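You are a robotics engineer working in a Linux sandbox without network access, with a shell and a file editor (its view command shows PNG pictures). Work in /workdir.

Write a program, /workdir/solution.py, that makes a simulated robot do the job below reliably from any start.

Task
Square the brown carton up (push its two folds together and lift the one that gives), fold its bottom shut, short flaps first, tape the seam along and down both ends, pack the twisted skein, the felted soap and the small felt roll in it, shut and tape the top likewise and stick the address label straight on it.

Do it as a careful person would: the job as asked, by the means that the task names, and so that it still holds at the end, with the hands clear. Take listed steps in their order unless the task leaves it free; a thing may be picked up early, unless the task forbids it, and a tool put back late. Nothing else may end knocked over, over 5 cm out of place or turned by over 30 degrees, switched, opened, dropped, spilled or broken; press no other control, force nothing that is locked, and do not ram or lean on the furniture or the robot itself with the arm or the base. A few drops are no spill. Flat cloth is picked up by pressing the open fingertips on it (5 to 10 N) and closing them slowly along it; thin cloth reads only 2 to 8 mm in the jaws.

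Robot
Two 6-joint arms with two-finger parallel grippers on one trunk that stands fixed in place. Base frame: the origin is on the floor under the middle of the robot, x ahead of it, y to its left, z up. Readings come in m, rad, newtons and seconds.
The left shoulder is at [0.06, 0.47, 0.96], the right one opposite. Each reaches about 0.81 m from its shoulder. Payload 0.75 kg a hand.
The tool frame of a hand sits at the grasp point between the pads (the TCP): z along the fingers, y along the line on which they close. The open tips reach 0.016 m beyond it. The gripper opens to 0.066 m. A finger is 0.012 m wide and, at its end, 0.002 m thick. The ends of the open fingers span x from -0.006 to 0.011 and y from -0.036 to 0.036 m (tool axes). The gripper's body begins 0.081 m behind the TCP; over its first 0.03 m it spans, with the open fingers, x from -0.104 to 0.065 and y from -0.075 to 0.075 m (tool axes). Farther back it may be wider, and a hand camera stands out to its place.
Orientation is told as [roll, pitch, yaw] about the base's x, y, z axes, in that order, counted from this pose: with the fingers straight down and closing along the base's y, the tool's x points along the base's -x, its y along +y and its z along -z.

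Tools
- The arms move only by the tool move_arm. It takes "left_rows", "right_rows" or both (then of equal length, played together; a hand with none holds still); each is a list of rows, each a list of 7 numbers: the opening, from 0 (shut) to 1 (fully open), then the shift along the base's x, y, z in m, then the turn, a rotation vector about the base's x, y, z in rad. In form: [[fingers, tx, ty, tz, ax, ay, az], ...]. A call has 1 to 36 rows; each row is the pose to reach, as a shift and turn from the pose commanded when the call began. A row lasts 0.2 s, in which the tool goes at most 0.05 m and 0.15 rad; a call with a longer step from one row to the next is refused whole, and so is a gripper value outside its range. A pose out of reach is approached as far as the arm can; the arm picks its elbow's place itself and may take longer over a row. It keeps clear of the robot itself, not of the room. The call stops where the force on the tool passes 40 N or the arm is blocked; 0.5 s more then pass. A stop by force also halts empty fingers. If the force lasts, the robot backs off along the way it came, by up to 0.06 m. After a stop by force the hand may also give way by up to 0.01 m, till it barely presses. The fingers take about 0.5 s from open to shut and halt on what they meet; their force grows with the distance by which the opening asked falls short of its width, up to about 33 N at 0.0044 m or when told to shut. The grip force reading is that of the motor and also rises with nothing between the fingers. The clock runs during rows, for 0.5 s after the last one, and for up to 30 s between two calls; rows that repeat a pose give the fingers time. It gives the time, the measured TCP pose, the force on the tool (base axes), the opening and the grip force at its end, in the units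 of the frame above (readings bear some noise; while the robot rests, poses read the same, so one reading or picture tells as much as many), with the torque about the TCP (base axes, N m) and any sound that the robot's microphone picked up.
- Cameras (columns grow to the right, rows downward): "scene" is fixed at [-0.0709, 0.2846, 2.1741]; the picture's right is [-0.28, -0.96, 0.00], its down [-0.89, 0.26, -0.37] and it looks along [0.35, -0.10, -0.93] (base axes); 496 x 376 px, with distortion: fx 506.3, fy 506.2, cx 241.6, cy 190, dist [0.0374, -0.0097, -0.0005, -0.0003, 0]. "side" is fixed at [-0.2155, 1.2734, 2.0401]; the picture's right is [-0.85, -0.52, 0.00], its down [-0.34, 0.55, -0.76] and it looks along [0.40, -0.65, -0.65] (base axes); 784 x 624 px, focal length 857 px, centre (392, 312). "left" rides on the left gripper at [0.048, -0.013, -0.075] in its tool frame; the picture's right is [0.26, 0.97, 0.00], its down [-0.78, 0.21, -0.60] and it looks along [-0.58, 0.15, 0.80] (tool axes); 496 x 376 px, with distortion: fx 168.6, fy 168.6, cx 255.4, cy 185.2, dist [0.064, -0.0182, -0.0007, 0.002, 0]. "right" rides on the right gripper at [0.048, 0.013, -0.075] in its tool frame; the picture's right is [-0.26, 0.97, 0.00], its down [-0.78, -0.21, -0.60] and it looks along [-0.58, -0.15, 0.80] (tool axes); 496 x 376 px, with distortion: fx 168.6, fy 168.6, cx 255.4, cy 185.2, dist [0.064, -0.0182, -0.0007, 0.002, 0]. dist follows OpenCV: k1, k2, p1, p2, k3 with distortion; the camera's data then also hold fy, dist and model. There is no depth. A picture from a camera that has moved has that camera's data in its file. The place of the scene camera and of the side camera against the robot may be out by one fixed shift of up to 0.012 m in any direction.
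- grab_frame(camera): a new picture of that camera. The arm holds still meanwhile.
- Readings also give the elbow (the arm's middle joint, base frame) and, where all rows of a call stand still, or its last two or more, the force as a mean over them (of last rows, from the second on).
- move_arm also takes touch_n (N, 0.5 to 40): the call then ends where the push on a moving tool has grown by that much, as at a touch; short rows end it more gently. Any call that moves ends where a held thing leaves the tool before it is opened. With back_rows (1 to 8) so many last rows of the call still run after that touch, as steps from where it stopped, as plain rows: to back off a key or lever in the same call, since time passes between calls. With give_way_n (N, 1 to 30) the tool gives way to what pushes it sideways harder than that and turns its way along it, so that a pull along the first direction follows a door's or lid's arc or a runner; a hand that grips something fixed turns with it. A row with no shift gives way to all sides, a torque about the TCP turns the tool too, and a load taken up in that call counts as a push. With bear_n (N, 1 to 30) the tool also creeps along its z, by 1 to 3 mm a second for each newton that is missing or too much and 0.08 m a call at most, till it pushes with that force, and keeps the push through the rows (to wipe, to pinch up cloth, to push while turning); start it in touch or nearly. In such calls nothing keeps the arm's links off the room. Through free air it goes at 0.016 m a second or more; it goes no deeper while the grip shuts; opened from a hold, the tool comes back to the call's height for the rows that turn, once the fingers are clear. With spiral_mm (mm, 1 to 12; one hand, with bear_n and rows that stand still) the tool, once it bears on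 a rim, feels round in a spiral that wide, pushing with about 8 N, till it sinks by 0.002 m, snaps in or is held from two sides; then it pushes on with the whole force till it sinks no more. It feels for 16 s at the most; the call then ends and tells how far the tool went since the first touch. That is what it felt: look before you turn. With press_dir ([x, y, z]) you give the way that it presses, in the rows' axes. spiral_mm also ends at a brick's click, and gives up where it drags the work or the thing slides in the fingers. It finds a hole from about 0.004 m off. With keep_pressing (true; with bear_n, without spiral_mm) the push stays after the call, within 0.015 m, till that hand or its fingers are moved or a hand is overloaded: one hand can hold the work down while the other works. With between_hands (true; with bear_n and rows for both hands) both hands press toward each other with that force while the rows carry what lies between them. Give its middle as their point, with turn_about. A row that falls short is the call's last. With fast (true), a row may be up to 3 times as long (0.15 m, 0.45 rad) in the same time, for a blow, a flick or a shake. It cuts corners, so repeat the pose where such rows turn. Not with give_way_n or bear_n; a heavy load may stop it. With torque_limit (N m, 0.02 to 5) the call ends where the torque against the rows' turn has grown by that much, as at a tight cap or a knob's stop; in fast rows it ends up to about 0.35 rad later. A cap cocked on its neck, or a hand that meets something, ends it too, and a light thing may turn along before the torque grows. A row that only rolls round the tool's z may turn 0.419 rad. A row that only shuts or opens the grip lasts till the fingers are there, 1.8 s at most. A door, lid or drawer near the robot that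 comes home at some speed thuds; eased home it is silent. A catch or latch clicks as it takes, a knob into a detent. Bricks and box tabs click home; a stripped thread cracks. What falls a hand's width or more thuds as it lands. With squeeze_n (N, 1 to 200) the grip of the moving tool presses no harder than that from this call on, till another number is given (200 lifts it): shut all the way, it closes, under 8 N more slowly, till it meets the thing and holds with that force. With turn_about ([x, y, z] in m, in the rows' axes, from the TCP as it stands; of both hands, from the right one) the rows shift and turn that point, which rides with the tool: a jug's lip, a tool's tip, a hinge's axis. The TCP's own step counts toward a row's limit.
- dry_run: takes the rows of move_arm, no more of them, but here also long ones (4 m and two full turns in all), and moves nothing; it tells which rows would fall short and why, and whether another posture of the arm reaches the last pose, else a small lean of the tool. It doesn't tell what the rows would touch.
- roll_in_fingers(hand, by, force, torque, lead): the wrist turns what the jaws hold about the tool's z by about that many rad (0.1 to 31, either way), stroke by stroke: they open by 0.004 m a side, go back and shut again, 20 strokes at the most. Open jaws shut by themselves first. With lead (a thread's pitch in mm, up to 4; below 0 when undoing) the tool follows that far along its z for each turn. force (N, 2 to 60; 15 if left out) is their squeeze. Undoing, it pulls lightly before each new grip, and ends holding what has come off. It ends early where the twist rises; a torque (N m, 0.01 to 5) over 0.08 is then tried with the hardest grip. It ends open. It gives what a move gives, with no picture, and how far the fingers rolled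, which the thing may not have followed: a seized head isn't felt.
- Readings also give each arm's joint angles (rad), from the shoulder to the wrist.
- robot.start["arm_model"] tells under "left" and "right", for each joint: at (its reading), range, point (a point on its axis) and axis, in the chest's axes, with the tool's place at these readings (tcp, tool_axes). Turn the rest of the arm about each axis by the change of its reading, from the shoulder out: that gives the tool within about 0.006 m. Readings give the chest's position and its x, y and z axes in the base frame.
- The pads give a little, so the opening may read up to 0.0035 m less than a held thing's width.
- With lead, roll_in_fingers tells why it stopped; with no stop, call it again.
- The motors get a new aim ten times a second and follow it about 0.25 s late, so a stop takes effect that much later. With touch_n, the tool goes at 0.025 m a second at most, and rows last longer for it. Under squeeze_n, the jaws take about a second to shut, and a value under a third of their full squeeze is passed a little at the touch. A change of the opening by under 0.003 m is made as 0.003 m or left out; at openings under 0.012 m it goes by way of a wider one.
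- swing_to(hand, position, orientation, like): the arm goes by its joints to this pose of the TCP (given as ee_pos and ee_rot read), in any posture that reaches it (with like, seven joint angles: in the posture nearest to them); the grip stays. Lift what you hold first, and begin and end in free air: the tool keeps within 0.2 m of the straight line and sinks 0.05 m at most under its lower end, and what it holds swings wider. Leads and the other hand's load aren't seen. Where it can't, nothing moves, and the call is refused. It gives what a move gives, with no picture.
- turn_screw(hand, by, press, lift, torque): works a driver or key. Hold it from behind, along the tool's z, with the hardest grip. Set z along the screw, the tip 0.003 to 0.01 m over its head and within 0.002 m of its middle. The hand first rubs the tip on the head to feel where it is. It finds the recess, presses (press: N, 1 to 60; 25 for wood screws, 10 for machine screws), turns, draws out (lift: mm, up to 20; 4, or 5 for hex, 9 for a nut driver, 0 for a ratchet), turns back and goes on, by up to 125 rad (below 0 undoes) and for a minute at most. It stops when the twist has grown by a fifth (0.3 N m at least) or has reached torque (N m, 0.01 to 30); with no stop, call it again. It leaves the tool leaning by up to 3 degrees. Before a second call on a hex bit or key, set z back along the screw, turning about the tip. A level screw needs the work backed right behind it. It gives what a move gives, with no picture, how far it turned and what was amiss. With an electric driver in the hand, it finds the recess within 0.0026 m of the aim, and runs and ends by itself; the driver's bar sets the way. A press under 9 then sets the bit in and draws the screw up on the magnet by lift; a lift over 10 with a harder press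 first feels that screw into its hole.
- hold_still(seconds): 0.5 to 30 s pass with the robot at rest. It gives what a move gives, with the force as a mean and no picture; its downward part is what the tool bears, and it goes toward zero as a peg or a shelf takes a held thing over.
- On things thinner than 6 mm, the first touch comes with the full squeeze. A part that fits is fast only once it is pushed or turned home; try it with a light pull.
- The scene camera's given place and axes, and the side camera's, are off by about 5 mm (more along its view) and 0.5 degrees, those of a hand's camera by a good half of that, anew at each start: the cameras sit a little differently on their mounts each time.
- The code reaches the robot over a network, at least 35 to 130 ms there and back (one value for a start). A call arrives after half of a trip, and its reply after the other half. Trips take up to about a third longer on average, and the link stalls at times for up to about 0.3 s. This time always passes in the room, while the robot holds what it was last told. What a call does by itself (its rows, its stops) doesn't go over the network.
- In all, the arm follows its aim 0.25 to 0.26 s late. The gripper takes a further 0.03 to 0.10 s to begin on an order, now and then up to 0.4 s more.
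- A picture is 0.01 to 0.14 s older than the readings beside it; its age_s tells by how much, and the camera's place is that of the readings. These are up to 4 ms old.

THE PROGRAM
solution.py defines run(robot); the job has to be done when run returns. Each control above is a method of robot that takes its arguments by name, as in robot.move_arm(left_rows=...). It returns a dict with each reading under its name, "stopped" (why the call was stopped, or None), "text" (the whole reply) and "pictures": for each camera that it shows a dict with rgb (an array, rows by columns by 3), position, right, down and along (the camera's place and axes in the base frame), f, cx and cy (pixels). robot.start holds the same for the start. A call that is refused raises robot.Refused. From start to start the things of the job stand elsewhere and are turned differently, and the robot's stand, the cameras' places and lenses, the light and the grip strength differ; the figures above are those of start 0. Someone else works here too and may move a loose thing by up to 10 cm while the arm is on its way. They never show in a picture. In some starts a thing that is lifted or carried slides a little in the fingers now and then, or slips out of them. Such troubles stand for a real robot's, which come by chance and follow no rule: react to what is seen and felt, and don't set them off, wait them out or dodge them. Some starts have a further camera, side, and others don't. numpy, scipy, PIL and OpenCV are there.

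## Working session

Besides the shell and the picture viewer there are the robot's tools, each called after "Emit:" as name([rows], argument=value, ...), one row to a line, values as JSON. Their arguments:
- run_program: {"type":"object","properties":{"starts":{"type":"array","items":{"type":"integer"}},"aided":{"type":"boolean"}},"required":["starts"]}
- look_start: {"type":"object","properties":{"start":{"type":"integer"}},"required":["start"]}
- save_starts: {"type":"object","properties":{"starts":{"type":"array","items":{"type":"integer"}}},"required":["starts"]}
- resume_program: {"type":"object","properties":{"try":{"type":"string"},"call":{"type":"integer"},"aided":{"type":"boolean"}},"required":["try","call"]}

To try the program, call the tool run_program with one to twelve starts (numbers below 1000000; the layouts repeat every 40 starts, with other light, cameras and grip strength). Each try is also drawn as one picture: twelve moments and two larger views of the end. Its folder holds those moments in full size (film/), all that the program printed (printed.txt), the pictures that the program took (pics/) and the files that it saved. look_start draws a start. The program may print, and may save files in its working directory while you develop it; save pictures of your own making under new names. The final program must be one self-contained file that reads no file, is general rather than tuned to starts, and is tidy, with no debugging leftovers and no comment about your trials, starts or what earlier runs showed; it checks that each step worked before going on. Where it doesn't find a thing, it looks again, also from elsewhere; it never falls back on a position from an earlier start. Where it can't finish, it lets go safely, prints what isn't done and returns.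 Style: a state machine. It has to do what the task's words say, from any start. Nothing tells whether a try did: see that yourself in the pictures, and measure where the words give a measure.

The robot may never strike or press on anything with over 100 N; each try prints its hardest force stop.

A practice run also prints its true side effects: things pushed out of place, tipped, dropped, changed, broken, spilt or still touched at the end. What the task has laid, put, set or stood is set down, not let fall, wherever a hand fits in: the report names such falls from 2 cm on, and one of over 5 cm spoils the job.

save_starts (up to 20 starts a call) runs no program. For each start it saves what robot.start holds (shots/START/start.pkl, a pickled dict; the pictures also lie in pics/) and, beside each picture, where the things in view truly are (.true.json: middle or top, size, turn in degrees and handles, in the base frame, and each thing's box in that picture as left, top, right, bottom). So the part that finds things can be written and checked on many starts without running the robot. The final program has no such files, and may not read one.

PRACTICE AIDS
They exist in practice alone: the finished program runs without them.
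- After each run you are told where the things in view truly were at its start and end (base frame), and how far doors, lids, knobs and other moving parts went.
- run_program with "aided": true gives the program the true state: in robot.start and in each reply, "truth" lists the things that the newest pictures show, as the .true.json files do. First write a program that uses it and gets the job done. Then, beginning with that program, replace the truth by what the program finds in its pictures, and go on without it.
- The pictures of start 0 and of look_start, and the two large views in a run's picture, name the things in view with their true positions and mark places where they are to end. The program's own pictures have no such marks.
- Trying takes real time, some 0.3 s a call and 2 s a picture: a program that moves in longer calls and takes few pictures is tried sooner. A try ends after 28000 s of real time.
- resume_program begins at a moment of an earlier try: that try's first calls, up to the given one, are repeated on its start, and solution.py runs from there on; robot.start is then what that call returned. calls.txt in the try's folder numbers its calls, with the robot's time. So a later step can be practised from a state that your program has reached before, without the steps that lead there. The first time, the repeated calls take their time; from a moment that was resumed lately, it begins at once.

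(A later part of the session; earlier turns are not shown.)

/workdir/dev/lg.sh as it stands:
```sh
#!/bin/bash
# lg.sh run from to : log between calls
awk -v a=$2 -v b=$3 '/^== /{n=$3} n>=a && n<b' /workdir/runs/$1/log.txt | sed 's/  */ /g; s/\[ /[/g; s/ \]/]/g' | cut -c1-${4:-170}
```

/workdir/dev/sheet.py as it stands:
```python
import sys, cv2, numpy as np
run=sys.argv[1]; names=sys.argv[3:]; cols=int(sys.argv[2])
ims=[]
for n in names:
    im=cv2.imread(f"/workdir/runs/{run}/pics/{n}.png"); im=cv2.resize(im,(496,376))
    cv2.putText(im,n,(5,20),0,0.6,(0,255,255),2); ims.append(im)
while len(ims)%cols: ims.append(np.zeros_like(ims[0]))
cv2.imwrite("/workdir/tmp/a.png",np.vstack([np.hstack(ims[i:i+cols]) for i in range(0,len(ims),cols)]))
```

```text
truly, parts that move: brown carton back bottom flap turns from 90 (shut) to 0 (open) degrees: 0 at the start, 0 to 90.4 on the way, 90 at the end; brown carton front bottom flap turns from 90 (shut) to 0 (open) degrees: 0 at the start, -4.7 to 90.6 on the way, 90 at the end; brown carton back wall turns from 90 (shut) to 0 (open) degrees: 178 at the start, 45 to 178 on the way, 92.8 at the end; brown carton left bottom flap turns from 90 (shut) to 0 (open) degrees: 0 at the start, -2.2 to 105.7 on the way, 89.7 at the end; brown carton left wall turns from 90 (shut) to 0 (open) degrees: 2 at the start, 2 to 135 on the way, 87.2 at the end; brown carton back top flap turns from 90 (shut) to 0 (open) degrees: 0 at the start, -36.6 to 90.4 on the way, 90.3 at the end; brown carton front top flap turns from 90 (shut) to 0 (open) degrees: 0 at the start, -39.1 to 90.4 on the way, 90.3 at the end; brown carton left top flap turns from 90 (shut) to 0 (open) degrees: 0 at the start, -2.2 to 161.9 on the way, 92.1 at the end
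survey@0 make_room@31 square@31 inspect_lying@50 stand_up@54 short@68 crease_far@87 near@101 right@124 left@130 take_gun@137 right_gun@145 tape@150 put_gun@187 check_tape@192 tip_over@200 set_upright@214 spread@228 pick@241 stow@256 pick@268 stow@290 pick@303 stow@317 pick@328 gather@334 short@346 crease_far@371 near@384 right@407 left@413 take_gun@420 right_gun@428 tape@433 put_gun@472 check_tape@477 take_label@488 stick_label@501 press_label@521 -> done

start 181: the program ran to its end; ended at 944 s after 556 calls; force stops 0; side effects: none; picture: runs/172_start181/film.png
truly, at the start (base frame, m): brown carton middle [0.483, 0.067, 0.742], turned -98.0 degrees; twisted skein middle [0.428, 0.463, 0.758], turned -109.0 degrees; brown carton inside top [0.439, 0.073, 0.813], turned -98.0 degrees; felted soap middle [0.462, 0.315, 0.756], turned -43.0 degrees; small felt roll middle [0.585, 0.367, 0.759], turned 101.0 degrees; address label middle [0.571, -0.427, 0.815], turned -76.0 degrees; brown carton back bottom flap middle [0.378, -0.06, 0.751], turned to 0.0 degrees (shut 90.0, open 0.0); brown carton back wall middle [0.464, -0.072, 0.751], turned to 178.0 degrees (shut 90.0, open 0.0); brown carton front bottom flap middle [0.397, 0.079, 0.742], turned to 0.0 degrees (shut 90.0, open 0.0); brown carton back top flap middle [0.549, -0.083, 0.751], turned to 0.0 degrees (shut 90.0, open 0.0); brown carton left bottom flap middle [0.406, 0.113, 0.748], turned to 0.0 degrees (shut 90.0, open 0.0); brown carton left wall middle [0.487, 0.102, 0.748], turned to 2.0 degrees (shut 90.0, open 0.0); brown carton front top flap middle [0.568, 0.055, 0.742], turned to 0.0 degrees (shut 90.0, open 0.0); teal tape gun middle [0.603, -0.22, 0.769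], turned 20.0 degrees; brown carton left top flap middle [0.569, 0.091, 0.748], turned to 0.0 degrees (shut 90.0, open 0.0); leaflet middle [0.734, 0.32, 0.887], turned -90.0 degrees
truly, at the end (base frame, m): brown carton middle [0.384, -0.063, 0.792], turned 148.0 degrees; twisted skein middle [0.373, -0.024, 0.766], turned -31.0 degrees; brown carton inside top [0.421, -0.002, 0.748], turned 148.0 degrees; felted soap middle [0.414, 0.042, 0.762], turned -34.0 degrees; small felt roll middle [0.384, 0.013, 0.788], turned 150.0 degrees; address label middle [0.412, -0.029, 0.845], turned 58.0 degrees; brown carton right top flap middle [0.359, 0.039, 0.839], turned to 90.0 degrees (shut 90.0, open 0.0); brown carton front top flap middle [0.402, -0.032, 0.843], turned to 90.2 degrees (shut 90.0, open 0.0); brown carton back top flap middle [0.435, 0.033, 0.843], turned to 90.3 degrees (shut 90.0, open 0.0); brown carton left top flap middle [0.478, -0.039, 0.839], turned to 90.7 degrees (shut 90.0, open 0.0); brown carton right wall middle [0.328, 0.056, 0.792], turned to 87.2 degrees (shut 90.0, open 0.0); brown carton back wall middle [0.453, 0.063, 0.792], turned to 92.8 degrees (shut 90.0, open 0.0); brown carton left wall middle [0.509, -0.056, 0.792], turned to 87.2 degrees (shut 90.0, open 0.0); brown carton front bottom flap middle [0.402, -0.032, 0.742], turned to 90.0 degrees (shut 90.0, open 0.0); brown carton back bottom flap middle [0.435, 0.033, 0.742], turned to 90.0 degrees (shut 90.0, open 0.0); brown carton left bottom flap middle [0.478, -0.039, 0.745], turned to 89.7 degrees (shut 90.0, open 0.0)
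truly, parts that move: brown carton back bottom flap turns from 90 (shut) to 0 (open) degrees: 0 at the start, 0 to 90.4 on the way, 90 at the end; brown carton back wall turns from 90 (shut) to 0 (open) degrees: 178 at the start, 45 to 178 on the way, 92.8 at the end; brown carton front bottom flap turns from 90 (shut) to 0 (open) degrees: 0 at the start, -4.6 to 90.6 on the way, 90 at the end; brown carton back top flap turns from 90 (shut) to 0 (open) degrees: 0 at the start, -36.5 to 90.4 on the way, 90.3 at the end; brown carton left bottom flap turns from 90 (shut) to 0 (open) degrees: 0 at the start, -2 to 102.7 on the way, 89.7 at the end; brown carton left wall turns from 90 (shut) to 0 (open) degrees: 2 at the start, 2 to 135 on the way, 87.2 at the end; brown carton front top flap turns from 90 (shut) to 0 (open) degrees: 0 at the start, -38.6 to 90.4 on the way, 90.2 at the end; brown carton left top flap turns from 90 (shut) to 0 (open) degrees: 0 at the start, -2 to 172 on the way, 90.7 at the end
  REACH press_label:2271 left short 0.010 to [ 0.445 -0.016  0.881] q [ 0.67  1.07  0.58  0.79  1.45 -1.56]
survey@0 make_room@31 slide@31 inspect_lying@38 make_room@42 square@42 inspect_lying@61 stand_up@65 short@79 crease_far@98 near@111 right@134 left@140 take_gun@147 right_gun@155 tape@159 put_gun@196 check_tape@201 tip_over@210 set_upright@224 spread@238 pick@251 stow@265 pick@277 stow@303 pick@316 stow@333 pick@345 gather@351 short@363 crease_far@388 near@401 right@424 left@430 take_gun@437 right_gun@448 tape@451 put_gun@488 check_tape@493 take_label@504 stick_label@519 press_label@543 -> done

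start 182: the program ran to its end; ended at 921 s after 539 calls; force stops 1, the hardest at 42 N; side effects: none; picture: runs/172_start182/film.png
truly, at the start (base frame, m): brown carton middle [0.387, 0.214, 0.742], turned -90.0 degrees; twisted skein middle [0.315, 0.48, 0.758], turned -86.0 degrees; brown carton inside top [0.342, 0.214, 0.813], turned -90.0 degrees; felted soap middle [0.4, 0.569, 0.756], turned 125.0 degrees; small felt roll middle [0.471, 0.401, 0.759], turned -5.0 degrees; address label middle [0.445, -0.31, 0.815], turned -90.0 degrees; brown carton back bottom flap middle [0.301, 0.074, 0.751], turned to 0.0 degrees (shut 90.0, open 0.0); brown carton back wall middle [0.387, 0.074, 0.751], turned to 178.0 degrees (shut 90.0, open 0.0); brown carton front bottom flap middle [0.301, 0.214, 0.742], turned to 0.0 degrees (shut 90.0, open 0.0); brown carton back top flap middle [0.473, 0.074, 0.751], turned to 0.0 degrees (shut 90.0, open 0.0); brown carton left bottom flap middle [0.305, 0.249, 0.748], turned to 0.0 degrees (shut 90.0, open 0.0); brown carton left wall middle [0.387, 0.249, 0.748], turned to 2.0 degrees (shut 90.0, open 0.0); leaflet middle [0.634, 0.42, 0.887], turned -90.0 degrees; teal tape gun middle [0.439, -0.144, 0.769], turned 6.0 degrees; brown carton front top flap middle [0.473, 0.214, 0.742], turned to 0.0 degrees (shut 90.0, open 0.0); brown carton left top flap middle [0.469, 0.249, 0.748], turned to 0.0 degrees (shut 90.0, open 0.0)
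truly, at the end (base frame, m): brown carton middle [0.36, -0.005, 0.792], turned 153.0 degrees; twisted skein middle [0.346, 0.031, 0.766], turned -26.0 degrees; brown carton inside top [0.393, 0.059, 0.748], turned 153.0 degrees; felted soap middle [0.384, 0.099, 0.762], turned 151.0 degrees; small felt roll middle [0.354, 0.068, 0.787], turned 154.0 degrees; address label middle [0.375, 0.044, 0.845], turned -117.0 degrees; brown carton front top flap middle [0.376, 0.026, 0.843], turned to 90.3 degrees (shut 90.0, open 0.0); brown carton right top flap middle [0.327, 0.094, 0.839], turned to 90.0 degrees (shut 90.0, open 0.0); brown carton back top flap middle [0.403, 0.094, 0.843], turned to 90.3 degrees (shut 90.0, open 0.0); brown carton left top flap middle [0.453, 0.027, 0.839], turned to 91.0 degrees (shut 90.0, open 0.0); brown carton back wall middle [0.42, 0.126, 0.792], turned to 92.7 degrees (shut 90.0, open 0.0); brown carton right wall middle [0.295, 0.109, 0.792], turned to 87.3 degrees (shut 90.0, open 0.0); teal tape gun middle [0.442, -0.149, 0.769], turned 5.0 degrees; brown carton left wall middle [0.485, 0.012, 0.792], turned to 87.3 degrees (shut 90.0, open 0.0); brown carton front bottom flap middle [0.376, 0.026, 0.742], turned to 90.0 degrees (shut 90.0, open 0.0); brown carton back bottom flap middle [0.403, 0.094, 0.742], turned to 90.0 degrees (shut 90.0, open 0.0)
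truly, parts that move: brown carton back bottom flap turns from 90 (shut) to 0 (open) degrees: 0 at the start, -1.5 to 90.4 on the way, 90 at the end; brown carton back wall turns from 90 (shut) to 0 (open) degrees: 178 at the start, 45 to 178 on the way, 92.7 at the end; brown carton front bottom flap turns from 90 (shut) to 0 (open) degrees: 0 at the start, -4.9 to 90.7 on the way, 90 at the end; brown carton back top flap turns from 90 (shut) to 0 (open) degrees: 0 at the start, -37.1 to 90.4 on the way, 90.3 at the end; brown carton left bottom flap turns from 90 (shut) to 0 (open) degrees: 0 at the start, -2 to 103.9 on the way, 89.7 at the end; brown carton left wall turns from 90 (shut) to 0 (open) degrees: 2 at the start, 2 to 135 on the way, 87.3 at the end; brown carton front top flap turns from 90 (shut) to 0 (open) degrees: 0 at the start, -39.4 to 90.4 on the way, 90.3 at the end; brown carton left top flap turns from 90 (shut) to 0 (open) degrees: 0 at the start, -1.7 to 161.1 on the way, 91 at the end
  REACH square:1577 right short 0.010 to [0.384 0.103 0.831] q [ 1.03  0.98  0.81  0.1   0.92 -0.58]
  REACH square:1578 right short 0.010 to [ 0.385 -0.021  0.978] q [ 0.95  0.81  0.58 -0.    1.75 -0.62]
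  STOP 64 in row 2 (left hand): the force on the tool passed its limit at 42 N (the readings
  FIT 220 on  0.355 0.050 -0 sh-2 q0.84 -3,6,1@2/-1 -3,2,3@-1/2 ? -5,1,-2@7/4
survey@0 make_room@32 square@32 inspect_lying@51 stand_up@55 short@70 crease_far@95 near@107 right@130 left@136 take_gun@143 right_gun@151 tape@156 put_gun@193 check_tape@198 tip_over@206 set_upright@220 spread@234 pick@247 stow@261 pick@273 stow@288 pick@301 stow@317 pick@330 gather@336 short@348 crease_far@373 near@386 right@409 left@415 take_gun@422 right_gun@430 tape@436 put_gun@476 check_tape@481 take_label@493 stick_label@505 press_label@526 -> done

start 183: the program ran to its end; ended at 938 s after 538 calls; force stops 0; side effects: none; picture: runs/172_start183/film.png
truly, at the start (base frame, m): brown carton middle [0.439, 0.115, 0.742], turned -77.0 degrees; twisted skein middle [0.375, 0.399, 0.758], turned 94.0 degrees; brown carton inside top [0.396, 0.105, 0.813], turned -77.0 degrees; felted soap middle [0.469, 0.366, 0.756], turned -149.0 degrees; small felt roll middle [0.586, 0.308, 0.759], turned -95.0 degrees; address label middle [0.649, -0.476, 0.815], turned -80.0 degrees; brown carton back bottom flap middle [0.388, -0.041, 0.751], turned to 0.0 degrees (shut 90.0, open 0.0); brown carton back wall middle [0.472, -0.021, 0.751], turned to 178.0 degrees (shut 90.0, open 0.0); brown carton front bottom flap middle [0.355, 0.095, 0.742], turned to 0.0 degrees (shut 90.0, open 0.0); brown carton left bottom flap middle [0.351, 0.13, 0.748], turned to 0.0 degrees (shut 90.0, open 0.0); brown carton back top flap middle [0.556, -0.001, 0.751], turned to 0.0 degrees (shut 90.0, open 0.0); brown carton left wall middle [0.431, 0.149, 0.748], turned to 2.0 degrees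 (shut 90.0, open 0.0); teal tape gun middle [0.554, -0.25, 0.769], turned 31.0 degrees; brown carton front top flap middle [0.523, 0.135, 0.742], turned to 0.0 degrees (shut 90.0, open 0.0); brown carton left top flap middle [0.511, 0.168, 0.748], turned to 0.0 degrees (shut 90.0, open 0.0); leaflet middle [0.734, 0.27, 0.887], turned -90.0 degrees
truly, at the end (base frame, m): brown carton middle [0.381, -0.058, 0.792], turned 149.0 degrees; twisted skein middle [0.369, -0.022, 0.766], turned 147.0 degrees; brown carton inside top [0.418, 0.004, 0.748], turned 149.0 degrees; felted soap middle [0.414, 0.043, 0.762], turned -34.0 degrees; small felt roll middle [0.382, 0.013, 0.785], turned -33.0 degrees; address label middle [0.409, -0.02, 0.845], turned 59.0 degrees; brown carton right top flap middle [0.354, 0.043, 0.839], turned to 90.0 degrees (shut 90.0, open 0.0); brown carton front top flap middle [0.399, -0.027, 0.843], turned to 90.2 degrees (shut 90.0, open 0.0); brown carton back top flap middle [0.43, 0.039, 0.843], turned to 90.3 degrees (shut 90.0, open 0.0); brown carton left top flap middle [0.475, -0.032, 0.839], turned to 90.5 degrees (shut 90.0, open 0.0); brown carton right wall middle [0.323, 0.06, 0.792], turned to 87.2 degrees (shut 90.0, open 0.0); brown carton back wall middle [0.449, 0.069, 0.792], turned to 92.8 degrees (shut 90.0, open 0.0); brown carton left wall middle [0.507, -0.048, 0.792], turned to 87.2 degrees (shut 90.0, open 0.0); brown carton front bottom flap middle [0.399, -0.027, 0.742], turned to 90.0 degrees (shut 90.0, open 0.0); brown carton back bottom flap middle [0.43, 0.039, 0.742], turned to 90.0 degrees (shut 90.0, open 0.0); brown carton left bottom flap middle [0.475, -0.032, 0.745], turned to 89.7 degrees (shut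 90.0, open 0.0)
truly, parts that move: brown carton back bottom flap turns from 90 (shut) to 0 (open) degrees: 0 at the start, 0 to 90.4 on the way, 90 at the end; brown carton back wall turns from 90 (shut) to 0 (open) degrees: 178 at the start, 45 to 178 on the way, 92.8 at the end; brown carton front bottom flap turns from 90 (shut) to 0 (open) degrees: 0 at the start, -4.4 to 90.6 on the way, 90 at the end; brown carton left bottom flap turns from 90 (shut) to 0 (open) degrees: 0 at the start, -2.1 to 105.3 on the way, 89.7 at the end; brown carton back top flap turns from 90 (shut) to 0 (open) degrees: 0 at the start, -36.5 to 90.4 on the way, 90.3 at the end; brown carton left wall turns from 90 (shut) to 0 (open) degrees: 2 at the start, 2 to 135 on the way, 87.2 at the end; brown carton front top flap turns from 90 (shut) to 0 (open) degrees: 0 at the start, -37.3 to 90.4 on the way, 90.2 at the end; brown carton left top flap turns from 90 (shut) to 0 (open) degrees: 0 at the start, -2.7 to 162.9 on the way, 90.5 at the end
  REACH square:1575 right short 0.012 to [ 0.457 -0.044  0.888] q [ 0.82  0.97  0.58  0.    1.6  -0.98]
  REACH square:1577 right short 0.024 to [0.44  0.063 0.827] q [ 0.88  1.02  0.75  0.27  1.01 -1.02]
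  FIT 206 bot 0.412 -0.001 -28 sh-5 q0.71 2,2,-0@90/90 3,0,-0@90/90 1,1,-0@90/90 -1,3,-0@90/90
survey@0 make_room@31 square@31 inspect_lying@50 stand_up@54 short@68 crease_far@87 near@100 right@123 left@129 take_gun@136 right_gun@144 tape@149 put_gun@186 check_tape@192 tip_over@201 set_upright@215 spread@229 pick@242 stow@256 pick@268 stow@285 pick@298 stow@312 pick@324 gather@330 short@342 crease_far@367 near@380 right@403 left@409 take_gun@416 right_gun@425 tape@430 put_gun@467 check_tape@473 take_label@485 stick_label@500 press_label@525 -> done

start 184: the program ran to its end; ended at 987 s after 590 calls; force stops 0; side effects: none; picture: runs/172_start184/film.png
truly, at the start (base frame, m): brown carton middle [0.385, 0.157, 0.742], turned -98.0 degrees; twisted skein middle [0.384, 0.502, 0.758], turned -63.0 degrees; brown carton inside top [0.34, 0.163, 0.813], turned -98.0 degrees; felted soap middle [0.398, 0.342, 0.756], turned -97.0 degrees; small felt roll middle [0.476, 0.378, 0.759], turned -87.0 degrees; address label middle [0.374, -0.399, 0.815], turned -100.0 degrees; brown carton back bottom flap middle [0.28, 0.029, 0.751], turned to 0.0 degrees (shut 90.0, open 0.0); brown carton back wall middle [0.366, 0.018, 0.751], turned to 178.0 degrees (shut 90.0, open 0.0); brown carton right wall middle [0.361, -0.017, 0.744], turned to 2.0 degrees (shut 90.0, open 0.0); brown carton back top flap middle [0.451, 0.006, 0.751], turned to 0.0 degrees (shut 90.0, open 0.0); brown carton right top flap middle [0.443, -0.028, 0.744], turned to -0.0 degrees (shut 90.0, open 0.0); brown carton front bottom flap middle [0.299, 0.168, 0.742], turned to 0.0 degrees (shut 90.0, open 0.0); brown carton left bottom flap middle [0.308, 0.202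, 0.748], turned to 0.0 degrees (shut 90.0, open 0.0); brown carton left wall middle [0.389, 0.191, 0.748], turned to 2.0 degrees (shut 90.0, open 0.0); teal tape gun middle [0.42, -0.183, 0.769], turned 1.0 degrees; leaflet middle [0.613, 0.321, 0.887], turned -85.0 degrees
truly, at the end (base frame, m): brown carton middle [0.359, -0.049, 0.792], turned 151.0 degrees; twisted skein middle [0.352, -0.011, 0.766], turned -27.0 degrees; brown carton inside top [0.395, 0.014, 0.748], turned 151.0 degrees; felted soap middle [0.388, 0.054, 0.762], turned -30.0 degrees; small felt roll middle [0.363, 0.024, 0.79], turned -27.0 degrees; address label middle [0.383, -0.006, 0.845], turned 61.0 degrees; brown carton front top flap middle [0.377, -0.018, 0.843], turned to 90.3 degrees (shut 90.0, open 0.0); brown carton right top flap middle [0.331, 0.051, 0.839], turned to 90.0 degrees (shut 90.0, open 0.0); brown carton back top flap middle [0.407, 0.048, 0.843], turned to 90.3 degrees (shut 90.0, open 0.0); brown carton left top flap middle [0.453, -0.021, 0.838], turned to 92.6 degrees (shut 90.0, open 0.0); brown carton right wall middle [0.299, 0.068, 0.792], turned to 87.5 degrees (shut 90.0, open 0.0); brown carton back wall middle [0.424, 0.079, 0.792], turned to 92.5 degrees (shut 90.0, open 0.0); teal tape gun middle [0.419, -0.196, 0.769], turned -2.0 degrees; brown carton left wall middle [0.485, -0.037, 0.792], turned to 87.5 degrees (shut 90.0, open 0.0); brown carton front bottom flap middle [0.377, -0.018, 0.742], turned to 90.0 degrees (shut 90.0, open 0.0); brown carton back bottom flap middle [0.407, 0.048, 0.742], turned to 90.0 degrees (shut 90.0, open 0.0)
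truly, parts that move: brown carton back bottom flap turns from 90 (shut) to 0 (open) degrees: 0 at the start, 0 to 90.4 on the way, 90 at the end; brown carton back wall turns from 90 (shut) to 0 (open) degrees: 178 at the start, 45 to 178 on the way, 92.5 at the end; brown carton right wall turns from 90 (shut) to 0 (open) degrees: 2 at the start, 2 to 135 on the way, 87.5 at the end; brown carton back top flap turns from 90 (shut) to 0 (open) degrees: 0 at the start, -36.3 to 90.4 on the way, 90.3 at the end; brown carton right top flap turns from 90 (shut) to 0 (open) degrees: -0 at the start, -0 to 104.1 on the way, 90 at the end; brown carton front bottom flap turns from 90 (shut) to 0 (open) degrees: 0 at the start, -4 to 90.7 on the way, 90 at the end; brown carton left bottom flap turns from 90 (shut) to 0 (open) degrees: 0 at the start, -1.4 to 102.3 on the way, 89.7 at the end; brown carton left wall turns from 90 (shut) to 0 (open) degrees: 2 at the start, 2 to 135 on the way, 87.5 at the end
  FIT 260 on  0.355 0.051 1 sh-2 q0.83 -3,5,1@3/-1 -3,1,2@4/1 ? -5,0,-1@5/4
survey@0 make_room@31 clear@31 make_room@43 square@43 inspect_lying@59 make_room@63 slide@63 inspect_lying@69 make_room@73 square@73 inspect_lying@93 stand_up@97 short@111 crease_far@130 near@143 right@166 left@172 take_gun@179 right_gun@187 tape@192 put_gun@233 check_tape@238 tip_over@246 set_upright@260 spread@274 pick@286 stow@303 pick@315 stow@331 pick@344 stow@360 pick@371 gather@377 short@389 crease_far@414 near@427 right@450 left@456 take_gun@463 right_gun@471 tape@476 put_gun@520 check_tape@525 take_label@537 stick_label@551 press_label@577 -> done

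start 185: the program ran to its end; ended at 995 s after 589 calls; force stops 0; side effects: none; picture: runs/172_start185/film.png
truly, at the start (base frame, m): brown carton middle [0.493, 0.162, 0.742], turned -87.0 degrees; twisted skein middle [0.418, 0.396, 0.758], turned 108.0 degrees; brown carton inside top [0.448, 0.16, 0.813], turned -87.0 degrees; felted soap middle [0.56, 0.343, 0.756], turned -75.0 degrees; small felt roll middle [0.558, 0.475, 0.759], turned 123.0 degrees; address label middle [0.494, -0.376, 0.815], turned -97.0 degrees; brown carton back bottom flap middle [0.413, 0.018, 0.751], turned to 0.0 degrees (shut 90.0, open 0.0); brown carton left bottom flap middle [0.409, 0.193, 0.748], turned to 0.0 degrees (shut 90.0, open 0.0); brown carton left wall middle [0.491, 0.197, 0.748], turned to 2.0 degrees (shut 90.0, open 0.0); brown carton back wall middle [0.499, 0.022, 0.751], turned to 178.0 degrees (shut 90.0, open 0.0); brown carton front bottom flap middle [0.406, 0.157, 0.742], turned to 0.0 degrees (shut 90.0, open 0.0); brown carton left top flap middle [0.573, 0.201, 0.748], turned to 0.0 degrees (shut 90.0, open 0.0); leaflet middle [0.726, 0.363, 0.887], turned -90.0 degrees; brown carton front top flap middle [0.579, 0.166, 0.742], turned to 0.0 degrees (shut 90.0, open 0.0); brown carton back top flap middle [0.586, 0.026, 0.751], turned to 0.0 degrees (shut 90.0, open 0.0); teal tape gun middle [0.568, -0.183, 0.769], turned 17.0 degrees
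truly, at the end (base frame, m): brown carton middle [0.379, -0.063, 0.792], turned 150.0 degrees; twisted skein middle [0.365, -0.031, 0.766], turned 150.0 degrees; brown carton inside top [0.415, -0.001, 0.748], turned 150.0 degrees; felted soap middle [0.41, 0.04, 0.762], turned -32.0 degrees; small felt roll middle [0.378, 0.005, 0.779], turned 150.0 degrees; address label middle [0.395, -0.019, 0.845], turned -120.0 degrees; brown carton right top flap middle [0.351, 0.038, 0.839], turned to 89.9 degrees (shut 90.0, open 0.0); brown carton front top flap middle [0.397, -0.032, 0.843], turned to 90.3 degrees (shut 90.0, open 0.0); brown carton back top flap middle [0.427, 0.033, 0.843], turned to 90.3 degrees (shut 90.0, open 0.0); brown carton left top flap middle [0.473, -0.036, 0.839], turned to 90.1 degrees (shut 90.0, open 0.0); brown carton right wall middle [0.319, 0.054, 0.792], turned to 87.2 degrees (shut 90.0, open 0.0); brown carton back wall middle [0.445, 0.064, 0.792], turned to 92.8 degrees (shut 90.0, open 0.0); brown carton left wall middle [0.504, -0.053, 0.792], turned to 87.2 degrees (shut 90.0, open 0.0); brown carton back bottom flap middle [0.427, 0.033, 0.742], turned to 90.0 degrees (shut 90.0, open 0.0); brown carton front bottom flap middle [0.397, -0.032, 0.742], turned to 90.0 degrees (shut 90.0, open 0.0); brown carton left bottom flap middle [0.473, -0.036, 0.745], turned to 89.7 degrees (shut 90.0, open 0.0)
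truly, parts that move: brown carton back bottom flap turns from 90 (shut) to 0 (open) degrees: 0 at the start, 0 to 90.3 on the way, 90 at the end; brown carton left bottom flap turns from 90 (shut) to 0 (open) degrees: 0 at the start, -2 to 102.7 on the way, 89.7 at the end; brown carton left wall turns from 90 (shut) to 0 (open) degrees: 2 at the start, 2 to 135 on the way, 87.2 at the end; brown carton back wall turns from 90 (shut) to 0 (open) degrees: 178 at the start, 45 to 178 on the way, 92.8 at the end; brown carton front bottom flap turns from 90 (shut) to 0 (open) degrees: 0 at the start, -4.7 to 90.5 on the way, 90 at the end; brown carton left top flap turns from 90 (shut) to 0 (open) degrees: 0 at the start, -4.9 to 160.5 on the way, 90.1 at the end; brown carton front top flap turns from 90 (shut) to 0 (open) degrees: 0 at the start, -35 to 90.3 on the way, 90.3 at the end; brown carton back top flap turns from 90 (shut) to 0 (open) degrees: 0 at the start, -35.5 to 90.3 on the way, 90.3 at the end
  STOP 161 in row 10 (right hand): the held thing left the tool; the commanded pose is now th
take_gun: stopped in row 10 (right hand): the held thing left the tool; the commanded pose is now the measured one
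survey@0 make_room@31 slide@31 inspect_lying@37 make_room@41 square@41 inspect_lying@60 stand_up@64 short@78 crease_far@103 near@117 right@140 left@146 take_gun@153 recover@161 drag_gun@166 recover@176 inspect@182 right@186 left@192 take_gun@199 right_gun@207 tape@212 put_gun@249 check_tape@254 tip_over@262 set_upright@276 spread@290 pick@302 stow@316 pick@328 stow@345 pick@358 stow@372 pick@384 gather@390 short@402 crease_far@427 near@441 right@464 left@470 take_gun@477 right_gun@485 tape@490 put_gun@529 check_tape@534 take_label@545 stick_label@556 press_label@576 -> done
```

```bash
cd /workdir; dev/lg.sh 172_start179 273 296 200; python3 dev/sq2.py 172 | head -8; grep -n "def take_gun" dev/src/c_job.py; grep -n "def tip_over" dev/src/c_job.py; ls runs/172_start179/pics | awk -F_ '$1>=270 && $1<=292' | tr '\n' ' '
```

```text
== put_gun 273
 held 43/1 roller [0.143 0.036 0.133] q0.79
 choose right [] [0.5 -0. 2.3 -1.1 0.3 -1.8] 0.40
 [275 453s travel:554] r [0.438 -0.323 0.898] e[0 3 12] r1 F[6 4 -6] w0.0218 T0.48 g32
 STOP 276 in row 10 (right hand): the held thing left the tool; the commanded pose is now th
 TROUBLE stopped in row 10 (right hand): the held thing left the tool; the commanded pose is now the measured one
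 [276 456s put_back:1243] r [0.44 -0.326 0.818] e[0 0 0] r0 F[-1 0 0] w0.0 T0.19 g26
 ^ raised in put_back:1243
== recover 276
 [277 459s free_hands:1263] r [0.407 -0.336 0.94] e[-4 1 1] r0 F[0 -1 -5] w0.0
 [278 462s free_hands:1263] l [0.405 0.155 1.068] e[-2 -2 -12] r2 F[1 -1 -4] w0.0
 [279 463s settle:434] l [0.408 0.158 1.08] e[1 1 0] r0 F[4 -2 -1] w0.0
== drag_gun 279
 spot gun [0.388 -0.362 157.518] 0.24 err [-93. 5.] -30
 [283 472s travel:554] r [0.321 -0.2 0.971] e[-2 0 0] r1 F[-4 -6 -2] w0.0657
 spot gun [0.345 -0.391 61.626] 0.29 err [-136. -24.] 54
 [286 477s travel:554] r [0.264 -0.312 0.974] e[-1 0 3] r0 F[2 4 2] w0.0657
 spot gun [0.478 -0.342 3.261] 0.23 err [-3. 25.] -5
 [289 482s travel:554] r [0.428 -0.161 0.97] e[-2 0 -1] r0 F[-8 -10 -4] w0.0657
 spot gun [0.293 -0.394 -173.177] 0.22 err [-188. -27.] -1
 TROUBLE the gun is not to be seen
== recover 291
 [292 484s jaws:423] r [0.429 -0.16 0.97] e[-1 0 -1] r0 F[-5 -5 -1] w0.0657
 [293 486s let_go:1618] r [0.422 -0.156 1.025] e[1 1 4] r0 F[-3 -4 -4] w0.0657
 REACH let_go:1618 right short 0.015 to [0.421 -0.151 1.036] q [0.84 0.73 0.58 -0.31 2.12 2.28]
 [294 488s free_hands:1263] r [0.394 -0.181 1.078] e[2 1 -4] r0 F[10 11 5] w0.0657
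 [295 489s free_hands:1263] l [0.38 0.182 1.088] e[1 1 2] r0 F[9 -3 2] w0.0
== drag_gun 295
 spot gun [0.474 -0.344 2.234] 0.34 err [-7. 23.] -6
 [298 495s travel:554] r [0.324 -0.198 0.971] e[1 1 0] r0 F[4 7 1] w0.0657
 spot gun [0.479 -0.346 0.592] 0.32 err [-2. 21.] -7
 [301 499s travel:554] r [0.265 -0.312 0.972] e[1 0 1] r1 F[2 4 2] w0.0657
 spot gun [0.477 -0.342 3.902] 0.23 err [-4. 25.] -4
 [304 505s travel:554] r [0.427 -0.161 0.97] e[-2 -1 -1] r0 F[-8 -10 -4] w0.0657
 spot gun [0.294 -0.395 -172.254] 0.21 err [-187. -28.] -0
 TROUBLE the gun is not to be seen
SLIP 172_179 1 -96 19 38 52 L -5 -1 R 0 6 7 Fz -2.0 Fe 17 span 348 x 0.365 -0.162
SLIP 172_179 2 -92 22 40 52 L -4 7 R 0 5 8 Fz -4.0 Fe 1 span 275 x 0.34 -0.177
SLIP 172_179 3 -95 24 48 62 L -4 0 R 0 6 7 Fz 1.0 Fe 24 span 348 x 0.358 -0.164
ok 172_179 4 -91 27 48 64 L -4 0 R 0 5 6 Fz -2.0 Fe 23 span 347 x 0.351 -0.212
SLIP 172_184 1 -98 19 39 44 L -4 0 R 0 6 7 Fz 0.0 Fe 20 span 351 x 0.347 -0.085
ok 172_184 2 -89 22 51 40 L -4 -1 R 0 6 5 Fz -3.0 Fe 16 span 350 x 0.358 -0.1
10
yaw [-106.    -93.4   -90.75  -90.    -89.25  -80.6   -77.  ]
750:    def take_gun(self):
943:    def tip_over(self):
271_right.json 271_right.png 273_right.json 273_right.png 275_right.json 275_right.png 282_right.json 282_right.png 284_right.json 284_right.png 286_right.json 286_right.png 288_right.json 288_right.png 290_right.json 290_right.png 
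```

View /workdir/runs/172_start179/film.png

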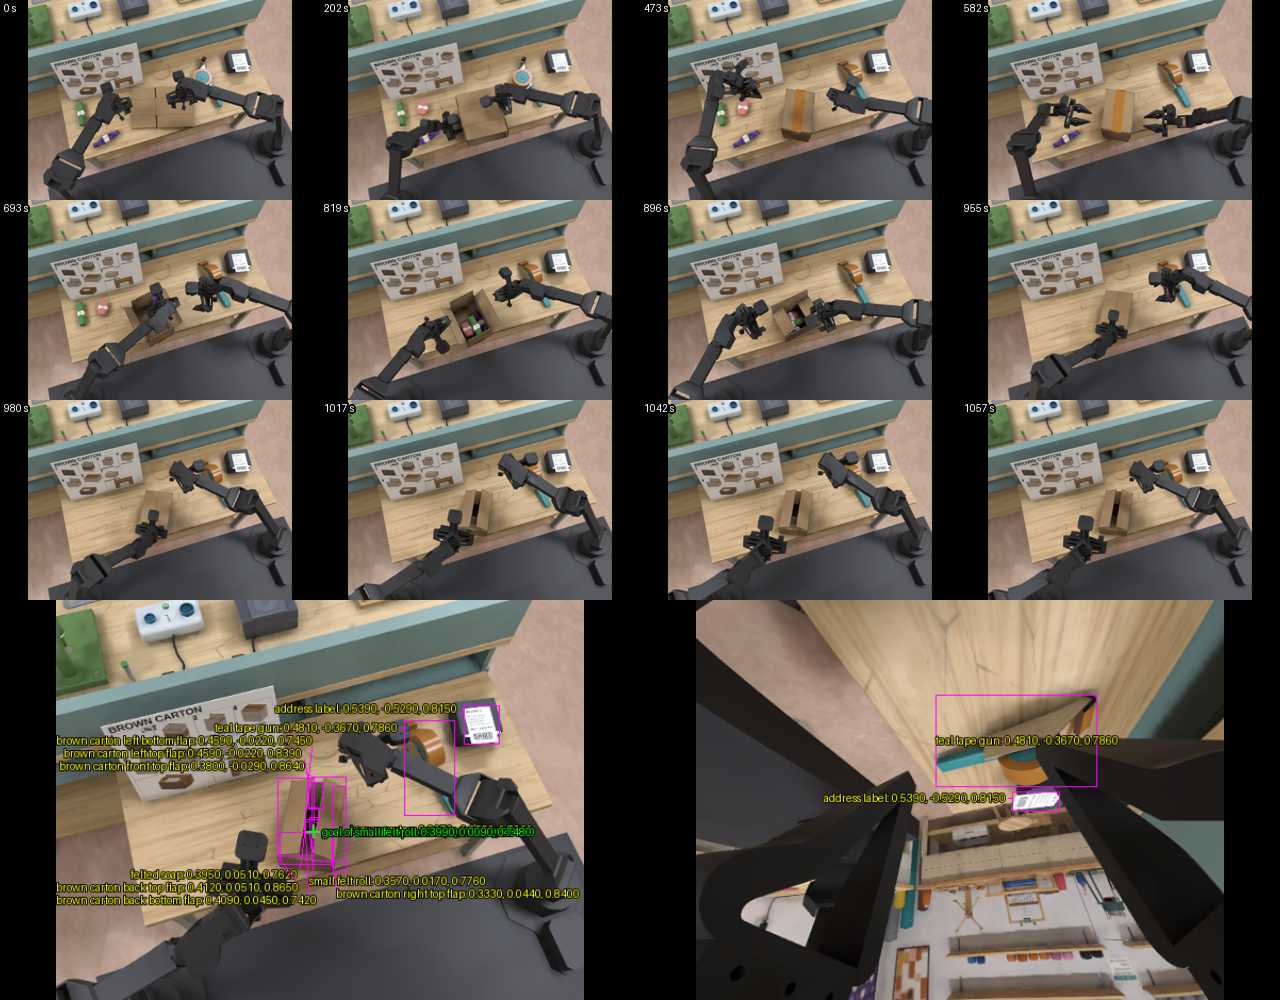

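```bash
cd /workdir && python3 dev/sheet.py 172_start179 3 273_right 275_right 282_right 284_right 286_right 288_right; sed -n 715,942p dev/src/c_job.py
```

```text
        return overlap(self.R.balls(*self.to_handle(self.places["gun"], *grasp)[2]), self.solid["label"] + self.solid.get("carton", []))

    def seat_cost(self, seat):
        way = self.taping(seat)
        return self.R.rate(way)[0] + 40 * max(0.0, self.R.postures(*way[1][:2])[1] + 0.04)

    def grasp_gun(self, options, yielding=0.0):
        """Shut the right hand on the gun's handle; tells whether it holds it. Its home yields by a share to where it lies."""
        R, old = self.R, self.homes["gun"][0]

        def home():
            return old + yielding * (self.places["gun"] - old)

        way = self.reach_for(R, "gun", options, lambda *grasp: self.to_handle(self.places["gun"], *grasp) + self.to_handle(home(), *grasp)[::-1])
        if yielding and self.gun_astray and self.hemming(35, 0) > 0.004:
            raise Trouble("the fingers have no room at the tape gun")
        self.go({R: way[2]}, step=0.012)
        self.hands.jaws([R], 0)
        if not 0.018 < R.width < 0.026:
            self.let_go(R)
            return False
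        self.taken(R, "gun", home(), way[:2:-1])
        return True

    def drag_gun(self):
        """Slide the tape gun to its home, by the part of its handle that the fingers get at."""
        R = self.R
        self.locate("gun", R)
        grasps = [(tilt, 0, behind, roll) for tilt in (-20, 0, 20, 35) for behind in (0, 0.04, 0.08) for roll in (0, 180)]
        if self.gun_astray and self.grasp_gun([(100 * self.hemming(*grasp) + 10 * grasp[2], *grasp) for grasp in grasps]):
            (home, way), R.holds = self.homes["gun"], None
            self.go({R: (*way[2], None, 0.5 * GUN_WEIGHT)}, step=0.005, swing=0.04)
            self.note("gun", home)
        return "recover"

    def take_gun(self):
        """A gun that someone has moved will be put back midway between its two places."""
        R = self.R
        if not self.grasp_gun([(self.seat_cost(gun_seat(tilt)) + 0.04 * abs(skew), tilt, skew)
                               for tilt in range(25, 41, 5) for skew in (-6, -3, 0, 3, 6)], 0.5):
            return "recover" if self.gun_astray else "take_gun"
        self.seat = gun_seat(math.degrees(math.acos(-R.R[2, 2])))
        self.go({R: (self.to_handle(self.places["gun"], 0, 0)[0][0], None, None, GUN_WEIGHT)}, step=0.015)
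        return "right_gun"

    def right_gun(self):
        """A gun that has sagged in the fingers shortens the reach: it is set right against the carton's side."""
        R, right = self.R, heading(self.carton.yaw - 90)
        best = min(map(gun_seat, range(28, 45, 4)), key=self.seat_cost)

        def way(x, pitch):
            poses = [(self.gun_pose(seat, x, z, pitch), off) for seat, z, off in
                     ((self.seat, 0.04, 0.14), (self.seat, -0.025, 0.125), (self.seat, -0.025, 0.103), (best, -0.025, 0.1), (best, -0.02, 0.125), (best, 0.05, 0.125))]
            return [(p + off * right, *more) for (p, *more), off in poses]

        options = [(3 * abs(x - 0.04), x, pitch) for x in (0.0, 0.04, 0.08) for pitch in (-70, -90, -110, -130)]
        self.seat_gun()
        chosen = self.hands.enter(R, options, way)
        for _ in range(3):
            self.seat_gun()
            if self.seat_cost(self.seat) < self.seat_cost(best) + 0.35 or self.seat[1][2, 0] < best[1][2, 0] + 0.07:
                break
            self.go({R: way(*chosen)}, step=0.012, swing=0.06)
        return "tape"

    def seat_gun(self):
        """Look how the gun sits in the right hand."""
        if self.R.width < 0.012:
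            raise Trouble("the tape gun is not in the hand")
        seat, share = find_held_gun(self.eyes.look(self.R), self.R.p, self.R.R)
        origin, axes = self.seat = seat if share > 0.72 else self.seat
        self.R.load = np.array([(*(origin + axes @ part), radius) for part, radius in
                                ((HUB, 0.058), (ROLLER - 0.02 * X, 0.035), (HANDLE - 0.09 * X, 0.018))])

    @property
    def roller(self):
        return self.seat[0] + self.seat[1] @ ROLLER

    @property
    def roller_at(self):
        """Where the roller is, from the middle of the carton's top and in its axes."""
        return (self.R.p + self.R.R @ self.roller - self.carton.top) @ rot(Z, self.carton.yaw)

    def gun_pose(self, seat, x, z, pitch, forward=0.0, down=0.0):
        """The way point for a point of the roller's way. At the walls the gun is turned against the arm's yielding."""
        seam = heading(self.carton.yaw)
        nose, side = sin(pitch) * Z - cos(pitch) * seam, np.cross(seam, Z)
        axes = rot(Z, -np.sign(x) * ramp(abs(x), 0.08, 0.119, 0, 4)) @ np.column_stack([nose, np.cross(side, nose), side]) @ seat[1].T
        return self.carton.top + x * seam + z * Z - axes @ (seat[0] + seat[1] @ ROLLER), axes, None, GUN_WEIGHT + forward * seam - down * Z

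    def taping(self, seat):
        return [self.gun_pose(seat, *point) for point in sum(TO_THE_WALL + ON_THE_WALL[:1] + UP_THE_WALL + ONTO_THE_TOP + ALONG_THE_TOP + DOWN_THE_WALL, [])]

    def seat_under(self, push=0.0):
        """The gun twists in the fingers as it is pushed against a wall: its seat once that push has dropped to this."""
        now = self.R.push @ heading(self.carton.yaw)
        back = rot(Z, azimuth(self.seat[1][:, 0]) * (min(push / now, 1.0) - 1 if abs(now) > 1 else 0.0))
        return back @ self.seat[0], back @ self.seat[1]

    def roll_tape(self, stretches, *axes):
        """Lead the roller, steering it sideways and along these axes. Gives the number of rips heard as the tape unrolls."""
        self.hands.heard = ""
        for stretch in stretches:
            self.seat_gun()
            self.go({self.R: [self.gun_pose(self.seat_under(*point[3:4]), *point) for point in stretch]}, step=0.007)
            for axis in (heading(self.carton.yaw + 90), *axes):
                self.R.steer(axis, self.roller)
        return self.hands.heard.count("rip")

    def start_tape(self):
        """Press the roller on the far wall, harder and higher till the tape takes, and roll it onto the top. Tells whether that worked."""
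        self.roll_tape(TO_THE_WALL)
        for effort, stretch in zip(EFFORTS, ON_THE_WALL):
            if self.roll_tape([stretch]):
                break
        rips = self.roll_tape(harder(UP_THE_WALL, max(effort, EFFORTS[1])) + ONTO_THE_TOP)
        caught = bool(self.roller_at[0] > 0.085)
        return rips + self.roll_tape(OVER_THE_EDGE * caught + ALONG_THE_TOP[:1]) >= 2 and self.roller_at[0] < 0.07

    def end_tape(self):
        """Roll down the near wall; again and harder where the tape does not take or the roller rides up over the edge."""
        for effort in EFFORTS:
            rips = 0
            for stretch in harder(DOWN_THE_WALL, effort):
                rips += self.roll_tape([stretch], Z)
                x, _, z = self.roller_at
                if x > -0.105 and z > -0.008:
                    break
            if rips >= 2 and z < -0.025:
                return True
        return False

    def tear_tape(self):
        """Tip the gun onto its blade and lift it off, as far as the wrist can follow."""
        R, (x, _, z) = self.R, self.roller_at
        for less in (0, 12, 24, 36):
            way = [self.gun_pose(self.seat, 1.3 * x, z + 0.015, ramp(x, -0.12, 0.12, -130 - less / 2, -95)),
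                   self.gun_pose(self.seat, 1.25 * x, z + 0.14, -110 + less * np.sign(x))]
            if R.strain(self.hands.sample(R, [R.aim] + way), R.aim_q) < 2:
                break
        self.go({R: way}, step=0.012)

    def step_aside(self):
        """Take the left hand off the carton."""
        L, left = self.L, heading(self.carton.yaw + 90)
        self.go({L: [(L.p + 0.04 * Z, None, None, NONE), (L.p + 0.055 * Z + 0.1 * left,)]}, step=0.02)

    def steady(self):
        """Press the shut carton down with the left hand, beside the seam."""
        inward = self.carton.crease(LEFT)[2]

        def press(roll):
            point, axes = self.carton.top - 0.047 * inward + 0.015 * heading(self.carton.yaw), lean(azimuth(inward), 45, roll)
            return [tip_at(point + 0.05 * Z - 0.02 * inward, axes, 0, NONE), tip_at(point + 0.012 * Z, axes), tip_at(point, axes, 0, -12 * Z)]

        way = press(*self.hands.enter(self.L, [(0.0, roll) for roll in (90, -90)], press))
        self.go({self.L: way[1]}, free=True)
        self.go({self.L: way[2]}, step=0.006)

    def tape(self):
        """Roll tape up the far wall, along the seam and down the near wall, and tear it off over the blade.

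        The left hand holds the flaps down till the tape does, and then steps aside.
        """
        self.hands.enter(self.R, [(0.0,)], lambda: self.taping(self.seat), ["carton", "hand"])
        laid = self.start_tape()
        if laid and self.L.grip:
            self.step_aside()
            self.steady()
        laid = laid and self.roll_tape(ALONG_THE_TOP[1:]) >= 4 and self.end_tape()
        self.tear_tape()
        if not laid and self.visits["tape"] % 2:
            return "right_gun"
        self.step_aside()
        return "put_gun"

    def put_gun(self):
        self.seat_gun()
        self.put_back(self.R)
        return "check_tape"

    def check_tape(self):
        """Look at the seam and at both end walls; where no tape shows, from higher up either, another strip is laid."""
        carton, views = self.carton, []
        self.watch(self.L, self.R, flaps=[LEFT, RIGHT])
        for rise in (33, 46):
            self.hands.travel({arm: self.lookout(arm, carton.top - 0.04 * Z, bearing, rise, 0.26) for arm, bearing in ((self.L, 125), (self.R, 62))})
            views += self.eyes.look_all()
            shown = carton.tape_shown(views)
            if (shown[np.isfinite(shown)] > 0.17).all():
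                self.taped.add(carton.pose)
                self.visits.clear()
                carton.flaps[:] = 90
                return self.next_step()
        return "shove" if self.astray else "fold_left"

    # ------------------------------------------------------------ turning the carton over

    def heave(self, after, along, heights, options):
        """Take the carton between both hands and move it into another pose. Options: dislike, spin and slant of a hand."""
        carton = self.carton

        def way(arm, spin, slant):
            inward = heading(carton.yaw - 90 * arm.side)
            axes = rot(heading(carton.yaw + 90), -spin) @ lean(azimuth(inward), 90 - slant)
            p = tip_at(carton.middle + along * heading(carton.yaw) - 0.0735 * inward + 0.009 * Z, axes)[0]
            poses = self.swing(p, axes, after, heights, -1)
            pushes = [10 * heading(yaw - 90 * arm.side) for yaw in np.linspace(carton.yaw, after.yaw, len(poses))]
            end, last, out = poses[-1][0] + (after.lift - 0.003 - heights[-1]) * Z, poses[-1][1], -unit(pushes[-1])
            return ([(p - 0.05 * inward + 0.05 * Z, axes, 0.7, NONE), (p - 0.025 * inward, axes), (p - 0.003 * inward, axes), (p, axes, 0.7, pushes[0])]
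                    + [(*pose, None, push) for pose, push in zip(poses, pushes)]
                    + [(end, last), (end, last, None, NONE), (end + 0.03 * out, last), (end + 0.05 * out + 0.07 * Z, last)])

        ways = {}
        for arm in (self.L, self.R):
            ways[arm] = way(arm, *self.hands.enter(arm, options, lambda *chosen: way(arm, *chosen), ["carton", "hand"]))
        self.confirm()
        self.go({arm: poses[1] for arm, poses in ways.items()}, free=True)
        self.expect(after)
        for part, step in ((slice(2, 4), 0.01), (slice(4, -4), 0.02), (slice(-4, -1), 0.008), (slice(-1, None), 0.03)):
            self.go({arm: poses[part] for arm, poses in ways.items()}, step=step)
        return self.inspect()

    def shove(self):
        """Bring a carton whose flaps give no hold any more back to where it is taped."""
        after = self.carton.at(self.taping_berth())
        return self.heave(after, -0.01, [after.lift + 0.012] * 4, [(0.02 * slant, 0, slant) for slant in (10, 20, 30, 40, 55)])
```

View /workdir/tmp/a.png

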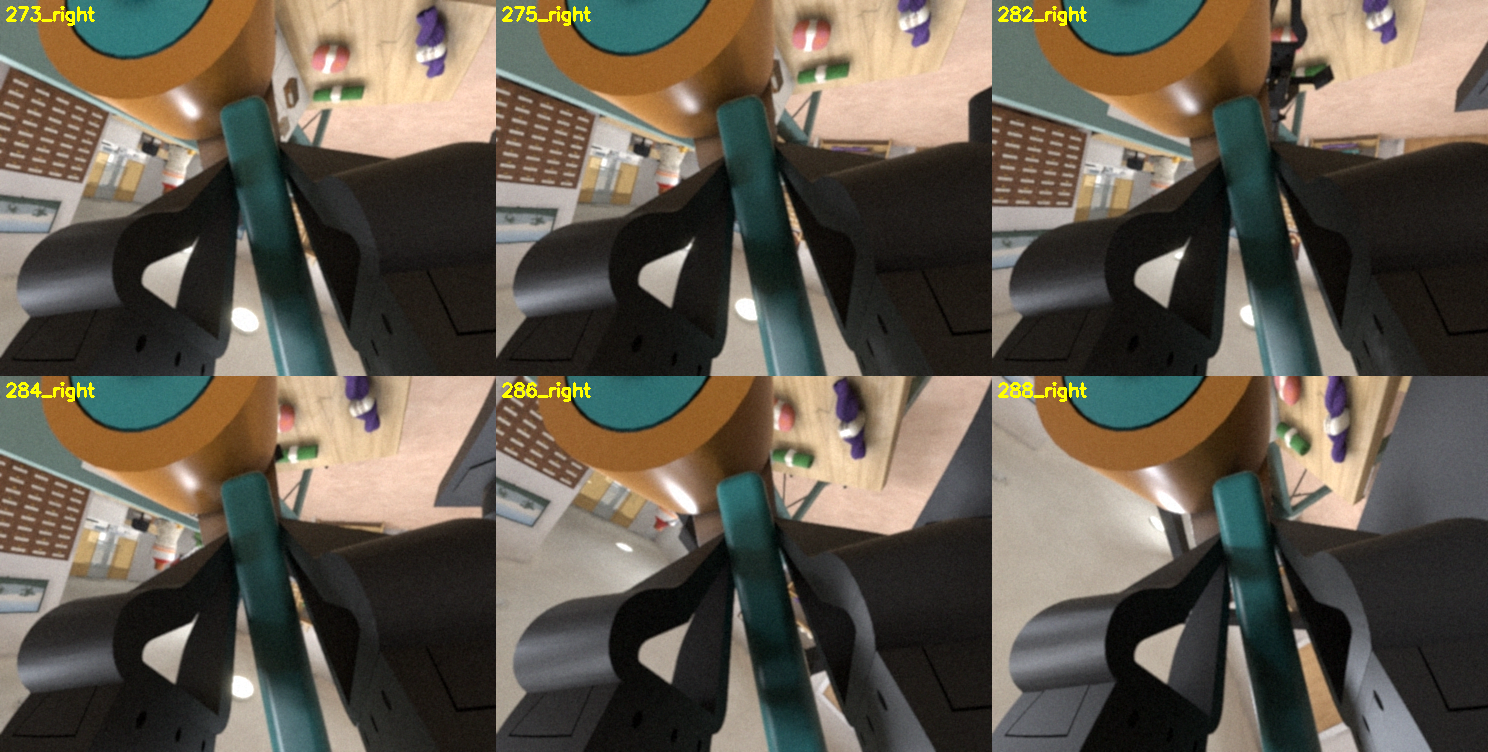

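```bash
cd /workdir && cat runs/172_start179/pics/290_right.json | head -c 600; echo; grep -n -E "^ *(27[3-9]|28[0-9]|29[01])\b" runs/172_start179/calls.txt | cut -c1-120; ls runs/172_start179/pics | grep png | awk -F_ '$1>=300 && $1<=350' | tr '\n' ' '
```

```text
{"position": [0.0348, 0.0552, 0.9955], "right": [-0.3981, 0.2827, -0.8726], "down": [-0.8089, 0.3404, 0.4794], "along": [0.4326, 0.8968, 0.0932], "f": 168.6, "cx": 255.4, "cy": 185.2, "fy": 168.6, "dist": [0.064, -0.0182, -0.0007, 0.002, 0], "model": "radial", "age_s": 0.023}
273:273 447.9 s move_arm
274:274 448.0 s grab_frame
275:275 453.4 s move_arm
276:276 456.4 s move_arm
277:277 459.4 s move_arm
278:278 461.8 s move_arm
279:279 462.9 s move_arm
280:280 463.0 s grab_frame
281:281 463.1 s grab_frame
282:282 471.4 s move_arm
283:283 472.4 s move_arm
284:284 472.6 s grab_frame
285:285 472.7 s grab_frame
286:286 476.7 s move_arm
287:287 476.8 s grab_frame
288:288 476.9 s grab_frame
289:289 482.5 s move_arm
290:290 482.6 s grab_frame
291:291 482.8 s grab_frame
303_right.png 310_right.png 311_scene.png 314_right.png 315_scene.png 317_right.png 318_scene.png 320_right.png 321_scene.png 326_right.png 327_scene.png 329_right.png 330_scene.png 332_right.png 333_scene.png 335_right.png 336_scene.png 341_right.png 342_scene.png 344_right.png 345_scene.png 347_right.png 348_scene.png 350_right.png 
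```

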